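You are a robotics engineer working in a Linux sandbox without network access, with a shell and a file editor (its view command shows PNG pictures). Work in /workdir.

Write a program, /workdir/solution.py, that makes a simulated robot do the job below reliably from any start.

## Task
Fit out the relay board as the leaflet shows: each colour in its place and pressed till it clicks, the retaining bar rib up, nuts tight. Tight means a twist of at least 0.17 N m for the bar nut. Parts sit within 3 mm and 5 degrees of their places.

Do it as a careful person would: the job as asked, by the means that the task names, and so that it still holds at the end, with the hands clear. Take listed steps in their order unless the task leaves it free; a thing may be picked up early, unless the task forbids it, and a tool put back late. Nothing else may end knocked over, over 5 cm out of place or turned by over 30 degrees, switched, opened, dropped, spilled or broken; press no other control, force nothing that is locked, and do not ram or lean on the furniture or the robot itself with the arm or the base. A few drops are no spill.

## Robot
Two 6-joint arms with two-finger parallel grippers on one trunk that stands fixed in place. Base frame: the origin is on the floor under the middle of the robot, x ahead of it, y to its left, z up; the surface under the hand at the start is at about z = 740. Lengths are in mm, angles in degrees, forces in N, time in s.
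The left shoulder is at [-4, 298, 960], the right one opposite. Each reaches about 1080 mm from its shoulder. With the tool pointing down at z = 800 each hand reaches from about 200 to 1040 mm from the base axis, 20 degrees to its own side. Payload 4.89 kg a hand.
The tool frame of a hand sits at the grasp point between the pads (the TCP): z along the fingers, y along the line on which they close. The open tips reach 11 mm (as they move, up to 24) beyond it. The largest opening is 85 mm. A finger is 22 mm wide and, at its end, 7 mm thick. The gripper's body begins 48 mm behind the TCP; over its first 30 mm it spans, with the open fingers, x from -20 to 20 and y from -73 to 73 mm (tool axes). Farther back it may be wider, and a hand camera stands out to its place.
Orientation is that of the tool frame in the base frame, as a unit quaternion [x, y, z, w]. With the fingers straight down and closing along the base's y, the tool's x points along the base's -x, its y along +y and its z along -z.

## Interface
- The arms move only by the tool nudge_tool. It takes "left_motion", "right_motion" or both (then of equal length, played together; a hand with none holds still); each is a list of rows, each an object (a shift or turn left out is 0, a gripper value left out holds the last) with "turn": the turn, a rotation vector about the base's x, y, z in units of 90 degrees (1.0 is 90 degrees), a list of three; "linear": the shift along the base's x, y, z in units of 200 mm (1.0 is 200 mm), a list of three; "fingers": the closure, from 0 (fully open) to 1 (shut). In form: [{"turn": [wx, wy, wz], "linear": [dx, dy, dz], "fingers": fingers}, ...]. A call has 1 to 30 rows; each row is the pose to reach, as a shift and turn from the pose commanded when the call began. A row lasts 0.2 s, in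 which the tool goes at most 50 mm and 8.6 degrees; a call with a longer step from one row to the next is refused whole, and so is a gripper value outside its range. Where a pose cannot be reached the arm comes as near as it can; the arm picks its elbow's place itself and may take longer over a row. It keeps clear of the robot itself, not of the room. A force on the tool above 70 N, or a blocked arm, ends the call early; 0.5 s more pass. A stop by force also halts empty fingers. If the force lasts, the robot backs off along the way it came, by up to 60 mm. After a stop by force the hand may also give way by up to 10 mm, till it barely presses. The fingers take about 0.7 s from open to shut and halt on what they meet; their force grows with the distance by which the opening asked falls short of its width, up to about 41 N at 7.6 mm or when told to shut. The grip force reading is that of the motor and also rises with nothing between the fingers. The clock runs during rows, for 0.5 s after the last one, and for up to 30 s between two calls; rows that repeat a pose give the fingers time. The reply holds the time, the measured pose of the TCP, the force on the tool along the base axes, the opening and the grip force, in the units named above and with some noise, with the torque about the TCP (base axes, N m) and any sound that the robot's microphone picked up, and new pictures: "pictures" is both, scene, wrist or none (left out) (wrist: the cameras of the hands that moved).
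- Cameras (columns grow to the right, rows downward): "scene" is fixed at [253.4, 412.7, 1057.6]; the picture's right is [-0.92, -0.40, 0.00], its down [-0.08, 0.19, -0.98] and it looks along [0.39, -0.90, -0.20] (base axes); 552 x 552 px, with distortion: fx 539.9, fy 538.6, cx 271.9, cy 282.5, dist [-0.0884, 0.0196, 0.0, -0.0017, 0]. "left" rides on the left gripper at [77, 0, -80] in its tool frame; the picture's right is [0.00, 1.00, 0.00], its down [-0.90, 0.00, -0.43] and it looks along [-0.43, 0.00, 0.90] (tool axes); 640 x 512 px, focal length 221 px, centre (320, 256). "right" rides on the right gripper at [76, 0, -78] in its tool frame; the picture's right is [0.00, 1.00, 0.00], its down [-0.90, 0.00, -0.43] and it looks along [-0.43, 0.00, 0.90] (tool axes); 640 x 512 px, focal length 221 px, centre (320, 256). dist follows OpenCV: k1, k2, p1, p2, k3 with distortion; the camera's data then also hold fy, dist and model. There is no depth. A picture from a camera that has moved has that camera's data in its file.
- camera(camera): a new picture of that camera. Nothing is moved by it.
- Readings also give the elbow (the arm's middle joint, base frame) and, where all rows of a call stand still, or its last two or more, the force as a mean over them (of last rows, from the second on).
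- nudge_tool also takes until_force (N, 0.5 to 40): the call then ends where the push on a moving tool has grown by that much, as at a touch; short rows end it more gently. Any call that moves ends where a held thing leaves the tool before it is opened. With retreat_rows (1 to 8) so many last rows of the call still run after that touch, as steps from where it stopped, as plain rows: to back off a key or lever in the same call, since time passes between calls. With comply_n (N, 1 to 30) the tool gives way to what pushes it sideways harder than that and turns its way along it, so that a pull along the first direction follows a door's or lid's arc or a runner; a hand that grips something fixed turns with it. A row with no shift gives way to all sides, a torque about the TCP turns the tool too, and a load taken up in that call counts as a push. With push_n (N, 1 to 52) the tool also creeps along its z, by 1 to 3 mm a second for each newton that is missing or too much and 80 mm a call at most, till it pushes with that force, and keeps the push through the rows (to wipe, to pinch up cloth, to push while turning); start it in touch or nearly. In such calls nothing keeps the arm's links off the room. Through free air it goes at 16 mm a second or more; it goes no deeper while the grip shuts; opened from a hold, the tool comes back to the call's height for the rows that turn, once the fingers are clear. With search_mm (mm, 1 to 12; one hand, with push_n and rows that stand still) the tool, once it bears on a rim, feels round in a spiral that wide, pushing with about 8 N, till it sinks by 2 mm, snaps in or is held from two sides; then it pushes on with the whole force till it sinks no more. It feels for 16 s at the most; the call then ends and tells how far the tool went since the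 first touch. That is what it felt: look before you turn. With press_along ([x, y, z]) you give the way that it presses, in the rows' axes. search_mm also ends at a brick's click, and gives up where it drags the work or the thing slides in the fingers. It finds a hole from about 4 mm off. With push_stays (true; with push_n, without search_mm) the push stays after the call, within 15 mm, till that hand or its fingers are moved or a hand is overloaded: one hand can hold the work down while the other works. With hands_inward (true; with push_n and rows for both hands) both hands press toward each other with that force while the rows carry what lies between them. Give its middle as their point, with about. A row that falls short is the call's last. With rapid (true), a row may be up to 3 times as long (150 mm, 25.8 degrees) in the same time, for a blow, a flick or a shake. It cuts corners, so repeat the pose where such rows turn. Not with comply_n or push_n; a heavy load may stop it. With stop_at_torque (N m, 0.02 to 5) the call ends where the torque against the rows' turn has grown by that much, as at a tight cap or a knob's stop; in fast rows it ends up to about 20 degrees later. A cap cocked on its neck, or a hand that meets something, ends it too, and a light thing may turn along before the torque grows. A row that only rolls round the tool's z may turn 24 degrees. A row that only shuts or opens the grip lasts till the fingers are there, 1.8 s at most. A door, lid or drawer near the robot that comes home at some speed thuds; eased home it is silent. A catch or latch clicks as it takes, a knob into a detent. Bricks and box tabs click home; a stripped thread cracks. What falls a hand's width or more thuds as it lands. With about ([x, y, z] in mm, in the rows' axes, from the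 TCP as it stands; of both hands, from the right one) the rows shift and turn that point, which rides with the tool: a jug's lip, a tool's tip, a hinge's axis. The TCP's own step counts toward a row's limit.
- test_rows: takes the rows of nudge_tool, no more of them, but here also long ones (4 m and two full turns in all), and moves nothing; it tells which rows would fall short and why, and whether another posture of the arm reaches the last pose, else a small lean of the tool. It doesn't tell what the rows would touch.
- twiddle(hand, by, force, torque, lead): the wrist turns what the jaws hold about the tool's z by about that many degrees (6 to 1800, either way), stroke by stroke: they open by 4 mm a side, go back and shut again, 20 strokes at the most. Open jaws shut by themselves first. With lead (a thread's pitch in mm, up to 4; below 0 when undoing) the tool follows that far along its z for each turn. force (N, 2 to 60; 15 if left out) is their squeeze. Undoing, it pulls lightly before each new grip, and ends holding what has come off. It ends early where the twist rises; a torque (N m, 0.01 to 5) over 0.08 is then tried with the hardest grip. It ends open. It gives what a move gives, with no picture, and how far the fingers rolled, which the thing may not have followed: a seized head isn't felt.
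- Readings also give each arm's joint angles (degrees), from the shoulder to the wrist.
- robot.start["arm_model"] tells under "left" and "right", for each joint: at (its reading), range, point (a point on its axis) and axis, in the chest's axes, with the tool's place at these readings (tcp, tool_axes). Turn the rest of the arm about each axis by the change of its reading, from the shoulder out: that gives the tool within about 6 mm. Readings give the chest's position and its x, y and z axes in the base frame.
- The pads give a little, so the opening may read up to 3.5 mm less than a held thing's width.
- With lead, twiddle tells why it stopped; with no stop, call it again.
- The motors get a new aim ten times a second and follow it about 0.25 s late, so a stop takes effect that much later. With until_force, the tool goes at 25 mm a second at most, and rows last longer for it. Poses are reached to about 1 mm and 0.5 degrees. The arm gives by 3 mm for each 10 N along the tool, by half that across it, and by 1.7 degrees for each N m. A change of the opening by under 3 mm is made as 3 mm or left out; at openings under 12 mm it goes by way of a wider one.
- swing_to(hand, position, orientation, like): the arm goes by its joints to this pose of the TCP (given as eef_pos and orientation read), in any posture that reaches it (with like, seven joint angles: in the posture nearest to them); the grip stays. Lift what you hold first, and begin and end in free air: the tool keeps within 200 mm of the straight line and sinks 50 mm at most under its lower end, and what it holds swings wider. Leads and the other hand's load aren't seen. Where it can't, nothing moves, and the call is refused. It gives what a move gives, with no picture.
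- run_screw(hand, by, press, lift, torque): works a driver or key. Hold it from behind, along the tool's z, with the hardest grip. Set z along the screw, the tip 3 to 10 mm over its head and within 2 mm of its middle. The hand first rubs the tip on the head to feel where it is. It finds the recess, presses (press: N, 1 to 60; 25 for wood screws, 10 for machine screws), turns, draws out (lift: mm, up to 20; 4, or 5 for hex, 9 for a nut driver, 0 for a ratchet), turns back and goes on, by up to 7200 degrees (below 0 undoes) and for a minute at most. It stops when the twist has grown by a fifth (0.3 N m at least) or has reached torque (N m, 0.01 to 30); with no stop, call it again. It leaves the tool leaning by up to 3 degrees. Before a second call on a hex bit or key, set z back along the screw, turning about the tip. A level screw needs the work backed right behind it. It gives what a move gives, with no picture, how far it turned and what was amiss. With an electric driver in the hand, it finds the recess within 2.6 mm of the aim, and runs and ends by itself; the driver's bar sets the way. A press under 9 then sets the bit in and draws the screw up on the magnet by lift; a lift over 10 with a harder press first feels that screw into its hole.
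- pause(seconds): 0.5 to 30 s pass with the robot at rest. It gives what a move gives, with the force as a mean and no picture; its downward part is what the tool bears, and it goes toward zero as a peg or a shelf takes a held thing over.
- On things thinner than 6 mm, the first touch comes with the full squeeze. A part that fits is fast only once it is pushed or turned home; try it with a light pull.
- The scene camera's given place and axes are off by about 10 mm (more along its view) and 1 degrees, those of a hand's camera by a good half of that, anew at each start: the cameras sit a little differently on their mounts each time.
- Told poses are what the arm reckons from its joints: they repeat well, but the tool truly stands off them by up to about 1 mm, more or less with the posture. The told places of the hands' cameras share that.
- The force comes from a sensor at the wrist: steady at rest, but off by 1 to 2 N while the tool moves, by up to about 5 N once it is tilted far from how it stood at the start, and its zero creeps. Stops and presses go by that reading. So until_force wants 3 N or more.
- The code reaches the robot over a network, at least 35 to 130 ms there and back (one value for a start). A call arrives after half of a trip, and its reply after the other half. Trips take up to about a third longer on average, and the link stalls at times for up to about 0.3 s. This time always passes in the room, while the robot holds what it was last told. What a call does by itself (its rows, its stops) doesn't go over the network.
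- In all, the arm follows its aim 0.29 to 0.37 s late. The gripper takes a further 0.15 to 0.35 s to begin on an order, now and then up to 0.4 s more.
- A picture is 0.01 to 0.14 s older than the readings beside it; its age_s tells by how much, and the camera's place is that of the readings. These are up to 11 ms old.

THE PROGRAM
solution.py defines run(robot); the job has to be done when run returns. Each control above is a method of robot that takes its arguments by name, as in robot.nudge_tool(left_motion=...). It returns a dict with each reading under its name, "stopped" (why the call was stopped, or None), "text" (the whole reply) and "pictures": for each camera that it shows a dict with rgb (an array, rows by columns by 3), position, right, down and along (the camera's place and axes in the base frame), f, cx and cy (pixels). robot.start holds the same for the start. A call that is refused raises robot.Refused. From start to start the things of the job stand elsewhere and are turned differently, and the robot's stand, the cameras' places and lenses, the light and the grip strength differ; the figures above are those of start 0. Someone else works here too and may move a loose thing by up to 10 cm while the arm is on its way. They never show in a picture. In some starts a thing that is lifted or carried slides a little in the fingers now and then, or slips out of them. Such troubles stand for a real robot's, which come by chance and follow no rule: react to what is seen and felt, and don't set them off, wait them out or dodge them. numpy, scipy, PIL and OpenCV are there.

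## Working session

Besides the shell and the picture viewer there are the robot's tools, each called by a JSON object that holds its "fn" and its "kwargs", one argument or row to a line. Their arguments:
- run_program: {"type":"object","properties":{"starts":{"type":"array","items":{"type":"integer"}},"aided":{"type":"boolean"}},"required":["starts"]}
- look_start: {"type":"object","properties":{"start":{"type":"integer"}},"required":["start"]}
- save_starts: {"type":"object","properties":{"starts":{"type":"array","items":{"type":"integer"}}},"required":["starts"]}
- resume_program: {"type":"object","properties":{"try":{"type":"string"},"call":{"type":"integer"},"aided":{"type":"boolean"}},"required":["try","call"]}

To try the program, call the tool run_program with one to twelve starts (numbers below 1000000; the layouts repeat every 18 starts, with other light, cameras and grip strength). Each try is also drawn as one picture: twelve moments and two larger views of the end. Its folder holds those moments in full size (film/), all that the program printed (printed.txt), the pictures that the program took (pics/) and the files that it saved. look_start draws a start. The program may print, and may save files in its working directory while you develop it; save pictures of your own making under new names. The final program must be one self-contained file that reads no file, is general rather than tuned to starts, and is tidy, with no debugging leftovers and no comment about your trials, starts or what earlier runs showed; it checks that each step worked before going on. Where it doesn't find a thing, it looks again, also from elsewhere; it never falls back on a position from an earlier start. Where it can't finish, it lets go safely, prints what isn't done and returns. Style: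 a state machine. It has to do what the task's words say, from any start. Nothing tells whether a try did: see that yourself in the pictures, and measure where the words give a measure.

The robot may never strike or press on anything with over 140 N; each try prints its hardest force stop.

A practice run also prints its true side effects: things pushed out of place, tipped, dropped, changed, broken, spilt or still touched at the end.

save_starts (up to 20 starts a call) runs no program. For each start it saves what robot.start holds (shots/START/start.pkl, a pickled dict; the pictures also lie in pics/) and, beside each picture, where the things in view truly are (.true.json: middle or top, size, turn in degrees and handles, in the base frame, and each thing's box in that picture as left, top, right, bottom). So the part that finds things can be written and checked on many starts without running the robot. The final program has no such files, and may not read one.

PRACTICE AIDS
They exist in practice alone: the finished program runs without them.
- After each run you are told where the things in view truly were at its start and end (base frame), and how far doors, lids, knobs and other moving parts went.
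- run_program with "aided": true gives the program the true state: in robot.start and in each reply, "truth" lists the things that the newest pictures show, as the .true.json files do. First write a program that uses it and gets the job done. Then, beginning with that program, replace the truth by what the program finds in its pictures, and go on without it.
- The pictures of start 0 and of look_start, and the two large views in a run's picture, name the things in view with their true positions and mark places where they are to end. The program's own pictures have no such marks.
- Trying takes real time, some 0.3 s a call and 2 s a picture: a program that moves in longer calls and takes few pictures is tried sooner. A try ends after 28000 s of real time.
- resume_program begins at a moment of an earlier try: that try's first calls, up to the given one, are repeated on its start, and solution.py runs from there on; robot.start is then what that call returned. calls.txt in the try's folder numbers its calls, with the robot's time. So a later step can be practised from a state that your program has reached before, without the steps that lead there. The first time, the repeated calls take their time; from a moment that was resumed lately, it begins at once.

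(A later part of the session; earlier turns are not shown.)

```bash
cd /workdir; cat dev/src/60_plan.py dev/src/55_map.py; cat dev/log.py dev/lg.sh dev/stuck.py
```

```text
# ---------------------------------------------------------------------------------- planning

class Space:
    """Heights over the table and the walls round it: tells where the hand and the arm fit."""

    def __init__(self, table, heights, walls, open_top=None):
        self.table, self.heights, self.walls, self.open_top = table, heights, walls, open_top
        self.level = origin(table)[2]
        self.grown = {}

    def cells(self, points):
        """Points in the table's frame, and the cells under them."""
        local = place(invert(self.table), points)
        cells = np.clip(np.round(local[..., :2] - MAP_LOW).astype(int), 0, MAP_SIZE - 1)
        return local, (cells[..., 0], cells[..., 1])

    def room(self, points):
        """How far sets of points keep from other things, and from the edges of the open top."""
        cells = self.cells(points)[1]
        return [cv2.distanceTransform(free.astype(np.uint8), cv2.DIST_L2, 5)[cells].min(-1)
                for free in (self.heights <= 3, self.open_top)]

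    def clearance(self, points):
        """How far sets of points keep above things; less than zero where they reach into them."""
        local, cells = self.cells(points)
        return (local[..., 2] - self.heights[cells]).min(-1)

    def levels_near(self, spot):
        """The levels of the faces near a spot, from the lowest up."""
        heights = self.heights[self.cells(spot + circle(8))[1]]
        return self.level + np.unique([heights.min(), heights.max()])

    def heights_within(self, radius):
        """The greatest height within a radius of each cell."""
        if radius not in self.grown:
            grown = self.heights
            for _ in range(int(radius // 5)):
                grown = cv2.dilate(grown, disc(5))
            self.grown[radius] = cv2.dilate(grown, disc(radius % 5))
        return self.grown[radius]

    def holds(self, points, radius, headroom):
        """Whether all points of a set (the last axis but one) keep their distance."""
        local, cells = self.cells(points)
        above = local[..., 2] > self.heights_within(radius)[cells] + headroom
        inside = (local[..., 1] > self.walls[0] + radius) & (local[..., 1] < self.walls[1] - radius)
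        return (above & inside).all(-1)

    def admits(self, arm, poses, opening, margin, load=None):
        """Which tool poses the arm can take, with a margin round the fingers and their load."""
        if len(poses) == 0:
            return np.zeros(0, bool)
        fingers, body = hand_points(round(opening))
        headroom = 1.4 if margin < 8 else margin
        _, good, links = arm.solve(poses)
        good[good] = self.holds(links[good], 48, 52)
        tests = [(body, margin + 4, min(margin + 3, 10)), (fingers, margin, headroom)]
        for points, radius, above in tests + ([] if load is None else [(load, margin, headroom)]):
            for stride in (13, 1):
                for some in np.array_split(np.flatnonzero(good), len(good) // 300 + 1):
                    good[some] = self.holds(place(poses[some], points[::stride]), radius, above)
        return good


def route(arm, space, start, goal, openings, load=None):
    """Rows for a free way between two poses: up, across as low as will do, and down."""
    def raised(pose, height):
        return shift(z=max(space.level + height - origin(pose)[2], 0)) @ pose

    def across(first, second):
        poses = arm.trace(first, second, 12, 5)
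        carried = [hand_points(round(opening))[0][::13] for opening in openings]
        lowest = place(poses, np.vstack(carried + ([] if load is None else [load[::5]])))[..., 2].min()
        ends = np.minimum(*[length((origin(poses) - origin(end))[:, :2]) for end in (start, goal)]) < 30
        return lowest > space.level + PILLAR.size[2] + 3 and all(
            space.admits(arm, some, opening, margin, load).all()
            for opening in openings for some, margin in ((poses[ends], 1), (poses[~ends], 12)))

    def rows(*keys):
        keys = [start, *keys, goal]
        legs = [arm.trace(a, b, 45 if 0 < k < len(keys) - 2 else 28)
                for k, (a, b) in enumerate(zip(keys, keys[1:])) if not np.allclose(a, b)]
        return np.concatenate(legs) if legs else goal[None]

    heights = (75, 85, 95, 105, 115, 125, 140, 170, 210, 270)
    for via_hub in (False, True):
        for height in heights:
            first, last = raised(start, height), raised(goal, height)
            upright = np.concatenate([arm.trace(start, first, 10), arm.trace(last, goal, 10)])
            if not arm.solve(upright)[1].all() or not space.holds(
                    arm.solve(upright)[2] + Z * 200, 42, 0).all():
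                continue
            if not via_hub and across(first, last):
                return rows(first, last)
            for pull in (0.8, 0.6) if via_hub else ():
                middle = arm.blend(first, last, [0.5])[0]
                hub = upright_near(arm, middle, pull, space.level + height)
                if across(first, hub) and across(hub, last):
                    return rows(first, hub, last)
    return None


def upright_near(arm, pose, pull, height):
    """A pose with the tool straight down, drawn in from a given pose toward the arm's middle."""
    out = origin(pose) - arm.shoulder
    ahead = unit(unit(out * [1, 1, 0]) + (1 - pull) * 2 * X)
    spot = arm.shoulder + ahead * max(pull * length(out[:2]), 450)
    roll = -arm.side * arm.solve(pose)[0][5]
    bearing = math.degrees(math.atan2(ahead[1], ahead[0]) - math.asin(
        arm.offset / length((spot - arm.shoulder)[:2])))
    return shift(spot[0], spot[1], height) @ turn(Z, bearing + roll) @ DOWN


def viewpoints(arm, target, distance, yaws, pitches, rolls=(0.0,)):
    """Tool poses that show a target in the free part of the picture, and their angles."""
    yaw, pitch, roll = grid(yaws, pitches, rolls)
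    tools = turn(Z, yaw) @ turn(X, roll) @ turn(Y, -pitch) @ DOWN
    spot = origin(arm.mount) + distance * unit(np.array([-0.2, 0.0, 1.0]))
    return shift(*target) @ tools @ shift(*-spot), yaw, pitch, roll


# ------------------------------------------------------------------------------- the table top
# Maps have cells of 1 mm.  Their frame is the board's, lowered to the table.

MAP_LOW = np.array([-420, -560])
MAP_SIZE = np.array([920, 1360])
CELL = 3                 # of the coarse maps
COARSE = np.moveaxis(np.indices(MAP_SIZE), 0, -1)[::CELL, ::CELL] + MAP_LOW
UNSEEN = 270
LEAFLET_SLOPE = 1.8
LEVELS = (0, 3, 6, 10, 14, 18, 22, 27, 32, 38, 45, 52, 60, 70, 82, 96, 115, 140, 170, 210)


def footprint(points, margin=0):
    """The cells under the hull of some points."""
    cells = np.zeros(MAP_SIZE, np.uint8)
    fill_hull(cells, (points[:, :2] - MAP_LOW)[:, ::-1], 1)
    return cv2.dilate(cells, disc(margin)) > 0


def paint(heights, shape, pose):
    """Raise a map to the top of a shape."""
    corners = place(pose, shape.corners)[:, :2]
    low = np.clip(np.floor(corners.min(0)).astype(int) - MAP_LOW, 0, MAP_SIZE - 1)
    high = np.clip(np.ceil(corners.max(0)).astype(int) - MAP_LOW, 0, MAP_SIZE - 1) + 1
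    x, y = grid(*[np.arange(a, b) for a, b in zip(low, high)])
    far = 1e6
    eye = np.r_[corners.mean(0), far]
    depth = shape.cast(place(invert(pose), eye[None])[0],
                       place(invert(pose), np.c_[x + MAP_LOW[0], y + MAP_LOW[1], 0 * x]))[0]
    heights[x, y] = np.maximum(heights[x, y], np.clip(np.round(far * (1 - depth)), 0, UNSEEN))


class TableMap:
    """How high things on the table can be at the most: nothing stands where a camera has seen
    through to the bare table."""

    def __init__(self, table):
        self.table = table
        self.heights = np.full(MAP_SIZE, UNSEEN, np.int16)
        self.bare = np.zeros(MAP_SIZE, bool)

    def homography(self, view, level):
        """From the map's columns and rows at a level to a view's pixels."""
        lens = np.array([[view.focal, 0, view.centre[0], 0], [0, view.focal, view.centre[1], 0],
                         [0, 0, 1, 0]])
        cells = np.array([[0, 1, MAP_LOW[0]], [1, 0, MAP_LOW[1]], [0, 0, level], [0, 0, 1]])
        return lens @ invert(view.camera) @ self.table @ cells

    def to_map(self, view, mask, level):
        return cv2.warpPerspective(mask, self.homography(view, level), tuple(MAP_SIZE[::-1]),
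                                   flags=cv2.INTER_NEAREST | cv2.WARP_INVERSE_MAP) > 0

    def update(self, view, known):
        """Lower the map where a view shows bare table, and raise it where the view shows
        something that neither the map nor the known heights account for."""
        height = view.eye[2] - origin(self.table)[2]
        levels = [level for level in LEVELS if level < height - 25]
        usable = (view.free > 0.99) & (-view.rays[..., 2] > max(height / 480, 0.4))
        table = view.likeness('table')
        clear = cv2.medianBlur((usable & (table > 0.85)).astype(np.uint8), 3)
        patches = ndimage.label(cv2.morphologyEx(clear, cv2.MORPH_OPEN, disc(1)))[0]
        clear = ((patches > 0) & (np.bincount(patches.ravel())[patches] > 1500)).astype(np.uint8)
        for level in levels[::-1]:
            seen = self.to_map(view, clear, level)
            self.heights[seen & (self.heights > level)] = level
        self.bare |= seen
        standing = np.maximum(self.heights, known)
        hidden = np.zeros_like(clear)
        for level in levels:
            hidden |= cv2.warpPerspective((standing > level).astype(np.uint8),
                                          self.homography(view, level), clear.shape[::-1],
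                                          flags=cv2.INTER_NEAREST)
        new = usable & (table < 0.2) & (cv2.dilate(hidden, disc(4)) == 0)
        new = cv2.morphologyEx(new.astype(np.uint8), cv2.MORPH_OPEN, disc(3))
        for level in levels if new.any() else ():
            if 0 < level <= PILLAR.size[2]:
                self.heights[self.to_map(view, new, level) & (self.heights < level)] = level

    def find_bounds(self):
        """Work out the table's front edge, the walls beside it and the foot of the leaflets."""
        x, y = (np.arange(size) + low for size, low in zip(MAP_SIZE, MAP_LOW))
        self.front = x[self.bare.sum(1) > 100][0]
        rows = self.bare[(x > self.front) & (x < 150)]
        right, left = y[rows.argmax(1)], y[::-1][rows[:, ::-1].argmax(1)]
        self.walls = tuple(
            np.median(edge) + 12 * side if np.percentile(abs(edge - np.median(edge)), 70) < 3
            else 5000.0 * side for edge, side in ((right, -1), (left, 1)))
        covered = ~ndimage.maximum_filter1d(self.bare, 61, axis=0, origin=-30) & (x > 120)[:, None]
        foot = ndimage.median_filter(x[covered.argmax(0)], 101)
        self.ceiling = np.where(x[:, None] > foot, 8 + LEAFLET_SLOPE * (x[:, None] - foot), UNSEEN)
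        inside = (y > np.median(right)) & (y < np.median(left))
        self.open_top = (x[:, None] > self.front) & (x[:, None] < foot) & inside
        beside = (y < self.walls[0] + 16) | (y > self.walls[1] - 16)
        self.ceiling[(x[:, None] < self.front + 3) | beside] = 0
        self.ceiling = np.minimum(self.ceiling, UNSEEN).astype(np.int16)


def evidence(views, table, colour, levels):
    """Coarse maps of how much the views agree on a colour at each of some levels."""
    layers = []
    for level in levels:
        points = place(table, np.dstack([COARSE, np.full(COARSE.shape[:2], level)]))
        total, seen = 0.0, (520.0 / 200) ** -4
        for view in views:
            weight = view.sees(points) * (length(points - view.eye) / 200) ** -4
            total = total + weight * sample(view.likeness(colour), view.project(points))
            seen = seen + weight
        layers.append(total / seen)
    return np.array(layers, np.float32)


def spots_in(found, reach):
    """Yields the middles of the blobs in a coarse map with their strength, the strongest first."""
    while True:
        strength = found.max()
        near = length(COARSE - COARSE.reshape(-1, 2)[found.argmax()]) < reach
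        if strength < 0.25:
            return
        spot = COARSE[near & (found > 0.7 * strength)].mean(0)
        found[near] = 0
        yield np.r_[spot, 0.0], strength


def views_of(views, point, count, radius=22.0):
    """The views that show a place best, and from different sides."""
    ring = point + circle(radius, sides=6)
    ranks = {view: length(view.eye - point) + 0.5 * length((view.eye - point)[:2])
             + 300 * (1 - view.sees(ring).mean()) for view in views if view.sees(point[None])[0]}
    chosen = []
    while ranks and len(chosen) < count:
        chosen.append(min(ranks, key=ranks.get))
        del ranks[chosen[-1]]
        for view in ranks:
            ranks[view] += 100 * (unit(view.eye - point) @ unit(chosen[-1].eye - point) > 0.97)
    return chosen


def blobs(found, where):
    """What stands out in a coarse map in blobs of a part's size, in those cells of the map."""
    wide = cv2.morphologyEx(found, cv2.MORPH_OPEN, np.ones((1, 66 // CELL)))
    return (cv2.GaussianBlur(found, (0, 0), 4 / CELL) - wide) * where[::CELL, ::CELL]


def find_flat(views, table, kind, colour, where, count):
    """The poses of up to so many parts of a kind that rest flat on the table."""
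    top = place(kind.rests[0 if kind.round else 1][0], kind.shape.corners)[:, 2].max()
    found = blobs(evidence(views, table, colour, (11, top - 2)).max(0), where)
    fits = []
    for spot, strength in itertools.islice(spots_in(found, kind.shape.radius), count + 7):
        if len(fits) >= count and strength < 0.6:
            break
        spot = origin(table @ shift(*spot))
        best = views_of(views, spot + Z * top / 2, 3)
        pose, rating = fit_flat(best, kind, colour, spot) if best else (None, 0.0)
        if rating > kind.rating:
            fits.append((pose, rating))
            found[footprint(place(invert(table) @ pose, kind.shape.corners), 8)[::CELL, ::CELL]] = 0
    poses = []
    for pose, _ in sorted(fits, key=lambda fit: -fit[1]):
        if all(length(kind.middle(pose) - kind.middle(other)) > 14 for other in poses):
            poses.append(pose)
    return poses[:count]


def find_stray(views, ground, kind, colour, where):
    """The likeliest pose of a part that may have fallen onto anything, and its rating."""
    levels = np.arange(10, 80, 8)
    above = levels[:, None, None] - ground.heights[::CELL, ::CELL]
    layers = evidence(views, ground.table, colour, levels) * ((above > 5) & (above < 30))
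    fits = []
    for spot, _ in itertools.islice(spots_in(blobs(layers.max(0), where), kind.shape.radius), 6):
        spot = origin(ground.table @ shift(*spot))
        best = views_of(views, np.r_[spot[:2], ground.levels_near(spot)[-1] + 15], 3)
        pose, rating = fit_freely(best, kind, colour, spot, ground) if best else (None, 0.0)
        if rating > 0 and where[ground.cells(kind.middle(pose)[None])[1]]:
            fits.append((pose, rating))
        if best_fit(fits)[1] > kind.rating:
            break
    return best_fit(fits)


def find_bar(views, ground, where):
    """The bar's pose and its rating.  It may rest at a slant, or rolled onto an edge."""
    half, fits = 45, []
    for level in (9, 30, 52):
        found = evidence(views, ground.table, 'metal', (level + 1, level + 13)).max(0)
        best, best_angle = np.zeros(found.shape), np.zeros(found.shape)
        for angle in np.arange(0.0, 180, 2):
            pattern = np.zeros((2 * half + 1,) * 2, np.float32)
            for outline, value in ((rectangle(130, 26), -0.4), (rectangle(118, 12), 1.0)):
                fill_hull(pattern, place(turn(Z, angle), outline)[:, 1::-1] / CELL + half, value)
            match = cv2.filter2D(found, -1, pattern / (pattern > 0).sum()) * where[::CELL, ::CELL]
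            best_angle[match > best] = angle
            best = np.maximum(best, match)
        for _ in range(3):
            peak = np.unravel_index(best.argmax(), best.shape)
            if best[peak] < 0.2 or best_fit(fits)[1] > BAR.rating:
                break
            pose = ground.table @ shift(*COARSE[peak], level) @ turn(Z, best_angle[peak])
            fits.append(fit_bar(views_of(views, origin(pose), 5, 110), pose, ground))
            best[length(COARSE - COARSE[peak]) < 40] = 0
        if best_fit(fits)[1] > BAR.rating:
            break
    return best_fit(fits)


def fit_bar(views, pose, ground):
    guesses = [pose @ shift(z=7) @ turn(X, roll) @ shift(z=-7) for roll in (0, 35, -35)]
    pose, _ = best_fit(refine(views, BAR, 'metal', guess, (5, 3, 5, 8, 2.5, 1.2), pose, 9, ground)
                       for guess in guesses)
    return refine(views, BAR, 'metal', pose, (1.5, 1, 1.5, 5, 0.7, 0.4), pose, 12, ground)


# ---- development logging
import pickle, time, traceback
np.set_printoptions(precision=1, suppress=True, linewidth=200)
LOG = open('log.txt', 'w')
SHOTS = []
CLOCK = [0.0]
STATE, JOB, TRUTH = [''], [None], {}
def log(*a):
    print(f'{CLOCK[0]:7.1f}', *a, file=LOG, flush=True)
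_read = Arm.read
def read(self, reply):
    r = _read(self, reply)
    CLOCK[0] = reply.get('clock', 0)
    extra = [l[:200] for l in reply.get('text', '').split('\n') if l and not l.startswith(('left', 'right', 'chest', 'clock', 'pictures', 'truth'))]
    if reply is not self.robot.start: Arm.calls = getattr(Arm, 'calls', 0) + 1
    extra = [l for l in extra if not l.startswith(('hardest', 'stops so'))]
    job = JOB[0]
    where = origin(self.pose)
    if job and job.plan and STATE[0] not in ('take', 'approach', 'map_table'):
        where = f'{STATE[0]} off {(origin(job.held_pose) - origin(job.plan.target))} turn {length(turn_between(job.held_pose, job.plan.target)):.1f}'
    if extra and reply is not self.robot.start: log('      .', where, 'op', self.opening, extra)
    return r
Arm.read = read
_view = Arm.view
def view(self):
    v = _view(self)
    ok, jpg = cv2.imencode('.png', np.asarray(self.reply['pictures'][self.hand]['rgb'])[..., ::-1])
    pic = {k: w for k, w in self.reply['pictures'][self.hand].items() if k != 'rgb'}
    v.number = len(SHOTS); SHOTS.append(0)
    job = JOB[0]; b = job and job.bench
    TRUTH['now'] = self.reply.get('truth') or []
    with open('views.pkl', 'ab') as f:
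        pickle.dump(dict(n=v.number, png=jpg, picture=pic, tool=v.tool, opening=v.opening, mount=self.mount, state=STATE[0], clock=CLOCK[0], truth=self.reply.get('truth'),
            part=job and job.part and (job.part.kind.name, job.part.colour, job.part.pose), plan=job and job.plan and dict(vars(job.plan)),
            parts=b and [(p.kind.name, p.colour, p.pose, p.flat, p.fitted, p is b.held) for p in b.parts], step=job and job.todo and (job.step.kind.name, job.step.colour),
            board=b and b.board, white=b and b.palette and b.palette.white), f)
    return v
Arm.view = view
def true_err(kind, colour, pose):
    key = {'bar': 'retaining', 'nut': 'bar nut', 'pillar': 'pillar'}.get(kind.name, f'{colour} {kind.name}')
    ts = [t for t in TRUTH.get('now', []) if key in t['name'] and 'centre' in t]
    if not ts or pose is None: return ''
    mid = kind.middle(pose); t = min(ts, key=lambda t: length(mid - t['centre']))
    return f"err {mid - t['centre']}"
def true_tilt(part):
    ts = [t for t in TRUTH.get('now', []) if 'centre' in t]
    t = ts and min(ts, key=lambda t: length(part.middle - t['centre']))
    return f"TILT {part} {t['tilt']} {t['foot_top_z']}" if t else ''
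_refine = refine
def refine(views, kind, colour, pose, spread, axes=np.eye(4), *a, **k):
    p, r = _refine(views, kind, colour, pose, spread, axes, *a, **k)
    if STATE[0] in ('approach', 'carry', 'check'):
        log(f'   refine {STATE[0]} {kind.name} v{views[0].number} {r:.2f} shift', (kind.middle(p) - kind.middle(pose)) @ axes[:3, :3], 'turn', turn_between(pose, p) @ axes[:3, :3], true_err(kind, colour, p))
    return p, r
def spy(name):
    fn = globals()[name]
    def f(*a):
        p, r = fn(*a)
        if STATE[0] in ('search', 'study'):
            kind, colour = (BAR, 'metal') if 'bar' in name else (a[2], a[3]) if 'stray' in name else (a[1], a[2])
            if p is not None and not (STATE[0] == 'search' and name.startswith('fit')): log(f'   {name} {colour} {kind.name} v{a[0][0].number} {r:.2f} at', place(invert(JOB[0].bench.table), kind.middle(p)[None])[0], f'z-row {p[2, :3].round(2).tolist()}', true_err(kind, colour, p))
        return p, r
    globals()[name] = f
for _n in ('find_stray', 'find_bar', 'fit_bar', 'fit_flat', 'fit_freely'): spy(_n)
def wrap_state(name):
    fn = getattr(Job, name)
    @functools.wraps(fn)
    def state(self, *a):
        JOB[0] = self; STATE[0] = name; t0 = time.process_time()
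        try:
            nxt = fn(self, *a)
        except Exception as e:
            log(name, 'RAISED', repr(e)[:100], 'call', getattr(Arm, 'calls', 0))
            if not isinstance(e, (Trouble, self.robot.Refused)): log(traceback.format_exc())
            if name == 'make_room' and self.bench.map:
                b = self.bench
                pickle.dump(dict(map=vars(b.map), board=b.board, hand=self.arm.hand, mount=self.arm.mount, pose=self.arm.pose, clutter=b.clutter, parts=[(p.kind.name, p.colour, p.pose, p.flat, p.fitted, p is self.part) for p in b.parts]), open('stuck.pkl', 'wb'))
            raise
        info = ''
        if name in ('choose', 'make_room', 'put_aside') and self.plan and self.part and nxt in (self.approach, self.carry):
            p = self.plan; T = invert(self.bench.table)
            info = f'{self.part} at {place(T, self.part.middle[None])[0].round()} up {self.part.pose[2,2]:.1f} w{p.width:.0f} gap{p.room[0]:.0f} lean {lean(self.part.pose @ p.grip):.0f}>{lean(p.target @ p.grip):.0f} ' + ('FINAL' if p.final else f'to {origin(T @ p.target)[:2].round()} up {p.target[2,2]:.0f}')
        elif name == 'map_table':
            info = f'board {origin(self.bench.board)} {heading(self.bench.board):.2f} mount {origin(self.arm.mount)} parts {len(self.bench.parts)}'
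        elif name == 'study': info = f'flat {self.part.flat}'
        elif name == 'check': info = true_tilt(self.part)
        elif name == 'set_down': info = f'flat {self.part.flat}'
        elif self.arm: info = f'{origin(self.arm.pose)} op {self.arm.opening}'
        log(name, info, f'[{time.process_time() - t0:.1f}s #{getattr(Arm, "calls", 0)}]')
        return nxt
    setattr(Job, name, state)
for _n, _f in list(vars(Job).items()):
    if callable(_f) and _f.__doc__ and _n not in ('feel_table', 'run', 'let_go', 'adopt', 'above_target', 'lower_to_entry'): wrap_state(_n)
_print = print
def print(*a, **k):
    if 'file' in k: return _print(*a, **k)
    log('PRINT', *a)
    if str(a[0]).startswith('not done') and not TRUTH.get('said'): _print(f'{CLOCK[0]:.0f}', str(' '.join(map(str, a)))[:90]); TRUTH['said'] = 1
#!/bin/bash
# lg.sh run from to : compact log
awk -v a=${2:-0} -v b=${3:-99999} '$1+0>=a && $1+0<=b' /workdir/runs/$1/log.txt | sed -E "s/'hardest press[^']*', 'stops so far: [0-9]+'(, )?//; s/; the commanded pose.*//; s/stopped in row [0-9]+ \((right|left) hand\): //; s/the force on the tool changed by as much as was asked/TOUCH/; s/it sank and bears again, or is held from two sides/SANK/; s/the (right|left) tool went since the first touch/went/; s/ +/ /g; s/\[[0-9.]+s (#[0-9]+)\]/\1/; s/\[ /[/g; s/ \]/]/g; s/\. / /g; s/\.\]/]/g" | grep -v '\[\]$' | grep -av "PRINT\|^ *[0-9.]* \(approach\|take\|carry\|recover\|search\|check\|set_down\|choose\) \[" | cut -c1-${W:-150}
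from rv import *
def stuck(run):
    s=int(run.split('start')[1]); d=pickle.load(open(f'/workdir/runs/{run}/stuck.pkl','rb'))
    arm=mkarm(s,d['hand']); arm.mount=d['mount']; arm.pose=d['pose']
    b=Bench(arm,d['board']); b.map=TableMap.__new__(TableMap); vars(b.map).update(d['map']); b.clutter=d['clutter']
    for k,c,p,flat,fitted,me in d['parts']:
        b.parts.append(Part(KINDS[k],c,p,flat,fitted))
        if me: part=b.parts[-1]
    return arm,b,part
def picture(b,part,r=150):
    H=b.space().heights; im=cv2.applyColorMap(np.clip(H*3,0,255).astype('u1'),cv2.COLORMAP_JET)[...,::-1].copy()
    im[b.outline(part,1)&~b.outline(part,0)]=255
    c=(place(invert(b.table),part.middle[None])[0][:2]-MAP_LOW).astype(int)
    return np.pad(im,((r,r),(r,r),(0,0)))[c[0]:c[0]+2*r,c[1]:c[1]+2*r][::-1,::-1]
if __name__=='__main__':
    ims=[]
    for run in sys.argv[1:]:
        arm,b,part=stuck(run); L=invert(b.table)@part.pose
        print(run,part,part.flat,origin(L),L[:3,:3].round(2).tolist(),'reach',length((part.middle-arm.shoulder)[:2]))
        ims.append(picture(b,part))
    show(ims,3,scale=2)
```

```bash
cd /workdir; cat dev/src/10_geometry.py dev/src/20_arm.py dev/src/30_view.py
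```

```text
"""Fit out the relay board as its leaflet shows.

One arm does the job and the other is parked.  The board is found first and serves to calibrate
the hand camera.  The table is then surveyed, and a state machine takes the leaflet's steps in
their order: look at the part, stand it up on a free spot if it needs that, take it from above,
fit it, and check the result.  Lengths are in mm and angles in degrees; poses are 4 x 4 matrices.
"""
import collections
import functools
import itertools
import math
from dataclasses import dataclass, field

import cv2
import numpy as np
from scipy import ndimage
from scipy.optimize import least_squares
from scipy.spatial.transform import Rotation


# ---------------------------------------------------------------------------------- geometry

X, Y, Z = np.eye(3)


class Trouble(Exception):
    """A step did not work."""


def shift(x=0.0, y=0.0, z=0.0):
    """Pure translations; the arguments broadcast."""
    offset = np.stack(np.broadcast_arrays(x, y, z), -1)
    pose = np.tile(np.eye(4), offset.shape[:-1] + (1, 1))
    pose[..., :3, 3] = offset
    return pose


def spin(vector):
    """Pure rotations from rotation vectors."""
    vector = np.asarray(vector, float)
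    pose = np.tile(np.eye(4), vector.shape[:-1] + (1, 1))
    matrix = Rotation.from_rotvec(vector.reshape(-1, 3), degrees=True).as_matrix()
    pose[..., :3, :3] = matrix.reshape(vector.shape[:-1] + (3, 3))
    return pose


def turn(axis, angle):
    """Pure rotations about one axis; the angle broadcasts."""
    return spin(np.asarray(angle, float)[..., None] * axis)


def frame(x_axis, y_axis, z_axis, origin):
    pose = shift(*np.moveaxis(np.asarray(origin, float), -1, 0))
    pose[..., :3, :3] = np.stack([x_axis, y_axis, z_axis], -1)
    return pose


def invert(pose):
    return np.linalg.inv(pose)


def place(pose, points):
    """Points (n x 3) carried by one pose or by a stack of poses."""
    return points @ np.swapaxes(pose[..., :3, :3], -1, -2) + pose[..., None, :3, 3]


def origin(pose):
    return pose[..., :3, 3]


def heading(pose):
    return np.degrees(np.arctan2(pose[..., 1, 0], pose[..., 0, 0]))


def turn_between(first, second):
    """The rotation vector that leads from one pose to the other."""
    return Rotation.from_matrix(second[:3, :3] @ first[:3, :3].T).as_rotvec(degrees=True)


def wrap(angle):
    return (angle + 180) % 360 - 180


def length(vectors):
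    return np.linalg.norm(vectors, axis=-1)


def unit(vectors):
    return vectors / np.maximum(length(vectors)[..., None], 1e-9)


def dot(first, second):
    return (first * second).sum(-1)


def grid(*axes):
    """Every combination of the given values, as one array for each axis."""
    return [axis.ravel() for axis in np.meshgrid(*axes, indexing='ij')]


def rectangle(half_x, half_y, z=0.0):
    return np.array([[-half_x, -half_y, z], [half_x, -half_y, z],
                     [half_x, half_y, z], [-half_x, half_y, z]])


def circle(radius, z=0.0, sides=20):
    angles = np.arange(sides) * 2 * np.pi / sides
    return np.c_[radius * np.cos(angles), radius * np.sin(angles), np.full(sides, z)]


def skin(first, second, spacing):
    """Points all over the convex solid that lies between two matching outlines."""
    def line(a, b):
        return np.linspace(a, b, math.ceil(length(b - a).max() / spacing) + 1)

    patches = [line(line(first[k - 1], first[k]), np.linspace(
        second[k - 1], second[k], len(line(first[k - 1], first[k])))) for k in range(len(first))]
    for outline in (first, second):
        rim = np.vstack([line(outline[k - 1], outline[k]) for k in range(len(outline))])
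        patches.append(line(rim, np.broadcast_to(outline.mean(0), rim.shape)))
    points = np.vstack([patch.reshape(-1, 3) for patch in patches])
    return points[np.unique(np.round(points / (0.6 * spacing)), axis=0, return_index=True)[1]]


DOWN = turn(Y, 180.0)


# -------------------------------------------------------------------------------------- arms

FULL_OPENING = 85.0


def tip_reach(opening):
    """How far the fingertips reach beyond the TCP; the fingers ride on 57.5 mm links."""
    return math.sqrt(57.5 ** 2 - (opening / 2 - 5.7) ** 2) - 33.2


def finger_solids(opening):
    """The pads and their backs, each as the two outlines that it lies between."""
    inner, tip = opening / 2, tip_reach(opening)

    def section(half_x, near, far, z):
        return rectangle(half_x, (far - near) / 2, z) + Y * (inner + (near + far) / 2)

    solids = [(section(11, 0, 7.5, tip), section(11, 0, 7.5, tip - 38)),
              (section(8, 5, 8, tip - 14), section(13.5, 2, 20, tip - 42))]
    return solids + [(a * [1, -1, 1], b * [1, -1, 1]) for a, b in solids]


def body_solids(opening):
    """The finger links, the gripper's body and the plug of its lead."""
    inner, tip = opening / 2, tip_reach(opening)
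    link = (rectangle(19.5, 15.5, tip - 41) + Y * (inner + 16.5), rectangle(19.5, 30, -90) + Y * 39)
    return [link, (link[0] * [1, -1, 1], link[1] * [1, -1, 1]),
            (rectangle(20, 30, -48), rectangle(30, 36, -78)),
            (circle(39, -78, 12), circle(40, -150, 12)),
            (rectangle(14, 15, -82) - 43 * X, rectangle(14, 15, -122) - 43 * X)]


def camera_solid():
    """The hand camera's case, with room for how differently it may sit."""
    seat = shift(77, 0, -80) @ turn(Y, -25.5)
    return place(seat, rectangle(15, 15, 2)), place(seat, rectangle(15, 15, -38))


@functools.cache
def hand_points(opening):
    """Points all over the fingers, and all over the rest of the hand."""
    return (np.vstack([skin(*solid, 2.5) for solid in finger_solids(opening)]),
            np.vstack([skin(*solid, 8.0) for solid in body_solids(opening) + [camera_solid()]]))


class Arm:
    """One arm: its kinematics, its last readings and its motion."""

    def __init__(self, robot, hand):
        self.robot, self.hand = robot, hand
        model = robot.start['arm_model'][hand]
        points, axes = np.array(model['point']), np.array(model['axis'])
        self.chest = frame(*np.array(robot.start['chest axes']), robot.start['chest position'])
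        self.side = 1.0 if hand == 'right' else -1.0
        self.shoulder = place(self.chest, points[:1])[0]
        self.upper_arm = length(np.cross(points[3] - points[1], axes[1]))
        self.forearm = length(np.cross(points[4] - points[3], axes[1]))
        self.wrist_width = (points[5] - points[4]) @ axes[1]
        self.wrist_length = length(np.cross(points[6] - points[5], axes[6]))
        self.tool_length = (np.array(model['tcp']) - points[5]) @ np.array(model['tool_axes'][2])
        self.offset = (points[5] - points[0]) @ axes[1]
        self.limits = np.array(model['range'])[[0, 1, 3, 4, 5, 6]] + [3.0, -3.0]
        self.limits[2, 0], self.limits[4] = 6.0, (22.0, 158.0)
        self.heard_snap = False
        self.read(robot.start)
        picture = robot.start['pictures'][hand]
        camera = frame(picture['right'], picture['down'], picture['along'], picture['position'])
        self.told_mount = invert(self.pose) @ camera
        self.mount = self.told_mount.copy()

    # readings

    def read(self, reply):
        self.reply = reply
        self.pose = shift(*reply[self.hand + '_eef_pos'])
        self.pose[:3, :3] = Rotation.from_quat(reply[self.hand + '_orientation']).as_matrix()
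        self.opening = reply[self.hand + '_opening']
        self.heard_snap |= any(line.startswith('heard') and 'snap' in line
                               for line in reply.get('text', '').splitlines())
        return reply

    def view(self):
        """The hand camera's picture in the last reply."""
        picture = self.reply['pictures'][self.hand]
        axes = np.c_[picture['right'], picture['down'], picture['along']]
        tool = self.pose.copy()
        tool[:3, :3] = Rotation.from_matrix(axes @ self.told_mount[:3, :3].T).as_matrix()
        return View(picture, tool, self.mount, self.opening)

    # kinematics

    def wrist_axes(self, position, direction):
        """The wrist's centre, the axis of the pitch joints and the axis of joint 5."""
        centre = position - self.tool_length * direction
        out = centre - self.shoulder
        radius = np.maximum(length(out[..., :2]), abs(self.offset) + 1)
        bearing = np.arctan2(out[..., 1], out[..., 0]) - np.arcsin(self.offset / radius)
        pitch_axis = np.stack([-np.sin(bearing), np.cos(bearing), 0 * bearing], -1)
        return centre, pitch_axis, unit(np.cross(pitch_axis, direction))

    def solve(self, pose):
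        """Joint angles, whether they are in range, and points along the links."""
        direction = pose[..., :3, 2]
        centre, pitch_axis, back = self.wrist_axes(origin(pose), direction)
        ahead = np.cross(pitch_axis, Z)
        wrist_2 = centre + self.wrist_length * back
        wrist_1 = wrist_2 - self.wrist_width * pitch_axis
        out, up = dot(wrist_1 - self.shoulder, ahead), (wrist_1 - self.shoulder)[..., 2]
        cosine = (out ** 2 + up ** 2 - self.upper_arm ** 2 - self.forearm ** 2) / (
            2 * self.upper_arm * self.forearm)
        bend = np.arccos(np.clip(cosine, -1, 1))
        lift = np.arctan2(out, up) - np.arctan2(
            self.forearm * np.sin(bend), self.upper_arm + self.forearm * np.cos(bend))
        roll = np.arctan2(dot(np.cross(back, pose[..., :3, 0]), direction),
                          dot(back, pose[..., :3, 0]))
        joints = np.degrees(np.stack([
            self.side * np.arctan2(ahead[..., 1], ahead[..., 0]), lift, bend,
            lift + bend + np.arctan2(-back[..., 2], -dot(back, ahead)),
            np.arccos(np.clip(self.side * dot(pitch_axis, direction), -1, 1)),
            self.side * roll], -1))
        in_range = ((joints > self.limits[:, 0]) & (joints < self.limits[:, 1])).all(-1)
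        elbow = wrist_1 - self.forearm * (np.sin(lift + bend)[..., None] * ahead
                                          + np.cos(lift + bend)[..., None] * Z)
        ends = [(elbow, wrist_1 + 15 * unit(wrist_1 - elbow), 9),
                (wrist_1 - 45 * self.side * pitch_axis, wrist_2, 5),
                (wrist_2 + 30 * back, centre - 10 * back, 5),
                (centre - 45 * direction, centre + 70 * direction, 4)]
        links = np.concatenate([np.linspace(*link, axis=-2) for link in ends], -2)
        return joints, in_range & (cosine < 1), links

    def blend(self, first, second, fractions):
        """Poses between two poses: straight for the TCP, and even for the last joint."""
        t = np.asarray(fractions, float)[:, None]
        position = origin(first) * (1 - t) + origin(second) * t
        axis = np.cross(first[:3, 2], second[:3, 2])
        angle = math.degrees(math.atan2(length(axis), first[:3, 2] @ second[:3, 2]))
        direction = turn(unit(axis), angle * t[:, 0])[:, :3, :3] @ first[:3, 2]
        rolls = self.solve(np.array([first, second]))[0][:, 5]
        roll = np.radians(self.side * (rolls[0] * (1 - t) + rolls[1] * t))
        back = self.wrist_axes(position, direction)[2]
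        x_axis = np.cos(roll) * back + np.sin(roll) * np.cross(direction, back)
        return frame(x_axis, np.cross(direction, x_axis), direction, position)

    def trace(self, first, second, step, angle=7.5):
        """The poses after the first up to the second, in steps no longer than those given."""
        fine = self.blend(first, second, np.linspace(0, 1, 13))
        sweep = 12 * max(length(turn_between(a, b)) for a, b in zip(fine, fine[1:]))
        count = max(math.ceil(max(length(origin(second) - origin(first)) / step, sweep / angle)), 1)
        return self.blend(first, second, np.arange(1, count + 1) / count)

    # motion

    def call(self, poses, fingers=None, **options):
        """One call of nudge_tool; the poses count from the pose that was last read."""
        rows = [{'linear': ((origin(pose) - origin(self.pose)) / 200).tolist(),
                 'turn': (turn_between(self.pose, pose) / 90).tolist()} for pose in poses]
        if fingers is not None:
            rows = [dict(row, fingers=fingers) for row in rows]
        return self.read(self.robot.nudge_tool(**{self.hand + '_motion': rows}, **options))

    def follow(self, poses, opening=None, look=False):
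        """Go through poses, a row for each.  With look, come to rest and return a view."""
        poses = list(poses) + [poses[-1]] * (2 if look else 0)
        fingers = None if opening is None else closure(opening)
        while poses:
            count = len(poses) if len(poses) <= 23 else min(22, len(poses) - 4)
            batch, poses = poses[:count], poses[count:]
            options = {'pictures': 'wrist'} if look and not poses else {}
            reply = self.call(batch, fingers, **options)
            if reply['stopped']:
                raise Trouble('a move was stopped: ' + reply['stopped'])
            if length(origin(self.pose) - origin(batch[-1])) > 12:
                raise Trouble('a move fell short')
        return self.view() if look else None

    def move(self, pose, step=12.0, **options):
        """A straight move."""
        return self.follow(self.trace(self.pose, pose, step), **options)

    def set_fingers(self, opening):
        self.call([self.pose] * 3, closure(opening))

    def feel(self, pose, step, force):
        """Go toward a pose until something is met, and tell whether that happened."""
        poses = self.trace(self.pose, pose, max(step, length(origin(pose) - origin(self.pose)) / 29))
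        stop = self.call(poses, until_force=force)['stopped']
        if stop and 'force on the tool changed' not in stop:
            raise Trouble('a move was stopped: ' + stop)
        if not stop and length(origin(self.pose) - origin(pose)) > 8:
            raise Trouble('a move fell short')
        return bool(stop)

    def feel_round(self, width, force):
        """Feel round in a spiral for the way in, and follow it down till a force bears."""
        self.call([self.pose] * 5, push_n=force, press_along=[0, 0, -1], search_mm=width)

    def twiddle(self, angle, torque, lead):
        """Turn a nut stroke by stroke, and tell whether the twist rose to the torque."""
        reply = self.robot.twiddle(hand=self.hand, by=angle, force=15, torque=torque, lead=lead)
        return 'rose to the torque' in (self.read(reply)['stopped'] or '')


def closure(opening):
    return float(np.interp(opening, [0, 17.1, 27.9, 42, 63.9, FULL_OPENING],
                           [1, 0.8, 0.67, 0.5, 0.25, 0]))


# ------------------------------------------------------------------------------------- views

def sample(image, pixels, fill=0.0):
    """An image's values at fractional pixels of any shape."""
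    flat = pixels.reshape(-1, 2).astype(np.float32)
    padded = np.pad(flat, ((0, 1024 - len(flat) % 1024), (0, 0))).reshape(-1, 1024, 2)
    values = cv2.remap(image, padded, None, cv2.INTER_LINEAR, borderValue=(fill,) * 4)
    return values.reshape(-1, *image.shape[2:])[:len(flat)].reshape(
        pixels.shape[:-1] + image.shape[2:])


def fill_hull(image, pixels, value):
    """Paint the convex hull of fractional pixels."""
    hull = cv2.convexHull(np.round(np.clip(pixels, -5000, 5000) * 16).astype(np.int32))
    cv2.fillConvexPoly(image, hull, value, cv2.LINE_8, 4)


def disc(radius):
    size = 2 * int(round(radius)) + 1
    return cv2.getStructuringElement(cv2.MORPH_ELLIPSE, (size, size))


class View:
    """A picture from a hand camera, with the pose of the tool that carried it."""

    def __init__(self, picture, tool, mount, opening, palette=None):
        self.pixels = np.asarray(picture['rgb'], np.uint8)
        self.focal = picture['f']
        self.centre = np.array([picture['cx'], picture['cy']]) - 0.5
        self.tool, self.opening, self.palette = tool, opening, palette
        self.ranges = None
        self.set_mount(mount)

    def set_mount(self, mount):
        """Place the camera on the tool, and work out which pixels the hand leaves free."""
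        self.camera = self.tool @ mount
        self.eye = origin(self.camera)
        hand = np.zeros(self.pixels.shape[:2], np.uint8)
        for solid in finger_solids(self.opening) + body_solids(self.opening):
            fill_hull(hand, self.project(place(self.tool, np.vstack(solid))), 1)
        self.free = 1 - cv2.dilate(hand, disc(4)).astype(np.float32)

    def project(self, points, camera=None):
        camera = self.camera if camera is None else camera
        local = (points - origin(camera)) @ camera[:3, :3]
        return self.focal * local[..., :2] / np.maximum(local[..., 2:], 1.0) + self.centre

    def hide_behind(self, things):
        """From now on nothing is seen in or behind these things.  Each is a shape, its pose, and
        whether what lies before it is to be left out as well."""
        ranges, rays = np.full(self.free.shape, 1e4, np.float32), self.rays
        for shape, pose, wholly in things:
            patch = np.zeros(self.free.shape, np.uint8)
            fill_hull(patch, self.project(place(pose, shape.corners)), 1)
            local = place(invert(pose), np.vstack([self.eye, self.eye + rays[patch > 0]]))
            depth = shape.cast(local[0], local[1:])[0]
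            depth[np.isfinite(depth) & wholly] = 1
            ranges[patch > 0] = np.minimum(ranges[patch > 0], np.where(depth > 0, depth, 1e4))
        self.ranges = cv2.erode(ranges, disc(1)) - 2

    def sees(self, points):
        pixels = self.project(points)
        seen = sample(self.free, pixels) > 0.99
        if self.ranges is not None:
            seen &= length(points - self.eye) < sample(self.ranges, np.round(pixels))
        return seen

    @property
    def rays(self):
        """The direction in which each pixel looks."""
        rows, columns = np.indices(self.free.shape, np.float32)
        local = np.stack([columns - self.centre[0], rows - self.centre[1], 0 * rows + self.focal], -1)
        return unit(local) @ self.camera[:3, :3].T

    @property
    def rgb(self):
        return self.pixels.astype(np.float32)

    @property
    def smooth(self):
        return cv2.GaussianBlur(self.rgb, (0, 0), 0.7)

    @functools.lru_cache(6)
    def tones(self):
        """The picture on a scale on which edges count alike in light and in shade."""
        tones = np.sqrt(self.smooth / self.palette.white + 0.02)
        return 2.5 * tones - 1.5 * tones.mean(-1, keepdims=True)

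    @functools.lru_cache(24)
    def likeness(self, colour):
        return self.palette.likeness(self.smooth, colour).astype(np.float32)

    @functools.lru_cache(6)
    def part_maps(self, colour):
        """How much each pixel looks like a colour, and how little like the table."""
        return cv2.merge([self.likeness(colour), 1 - self.likeness('table')])
```

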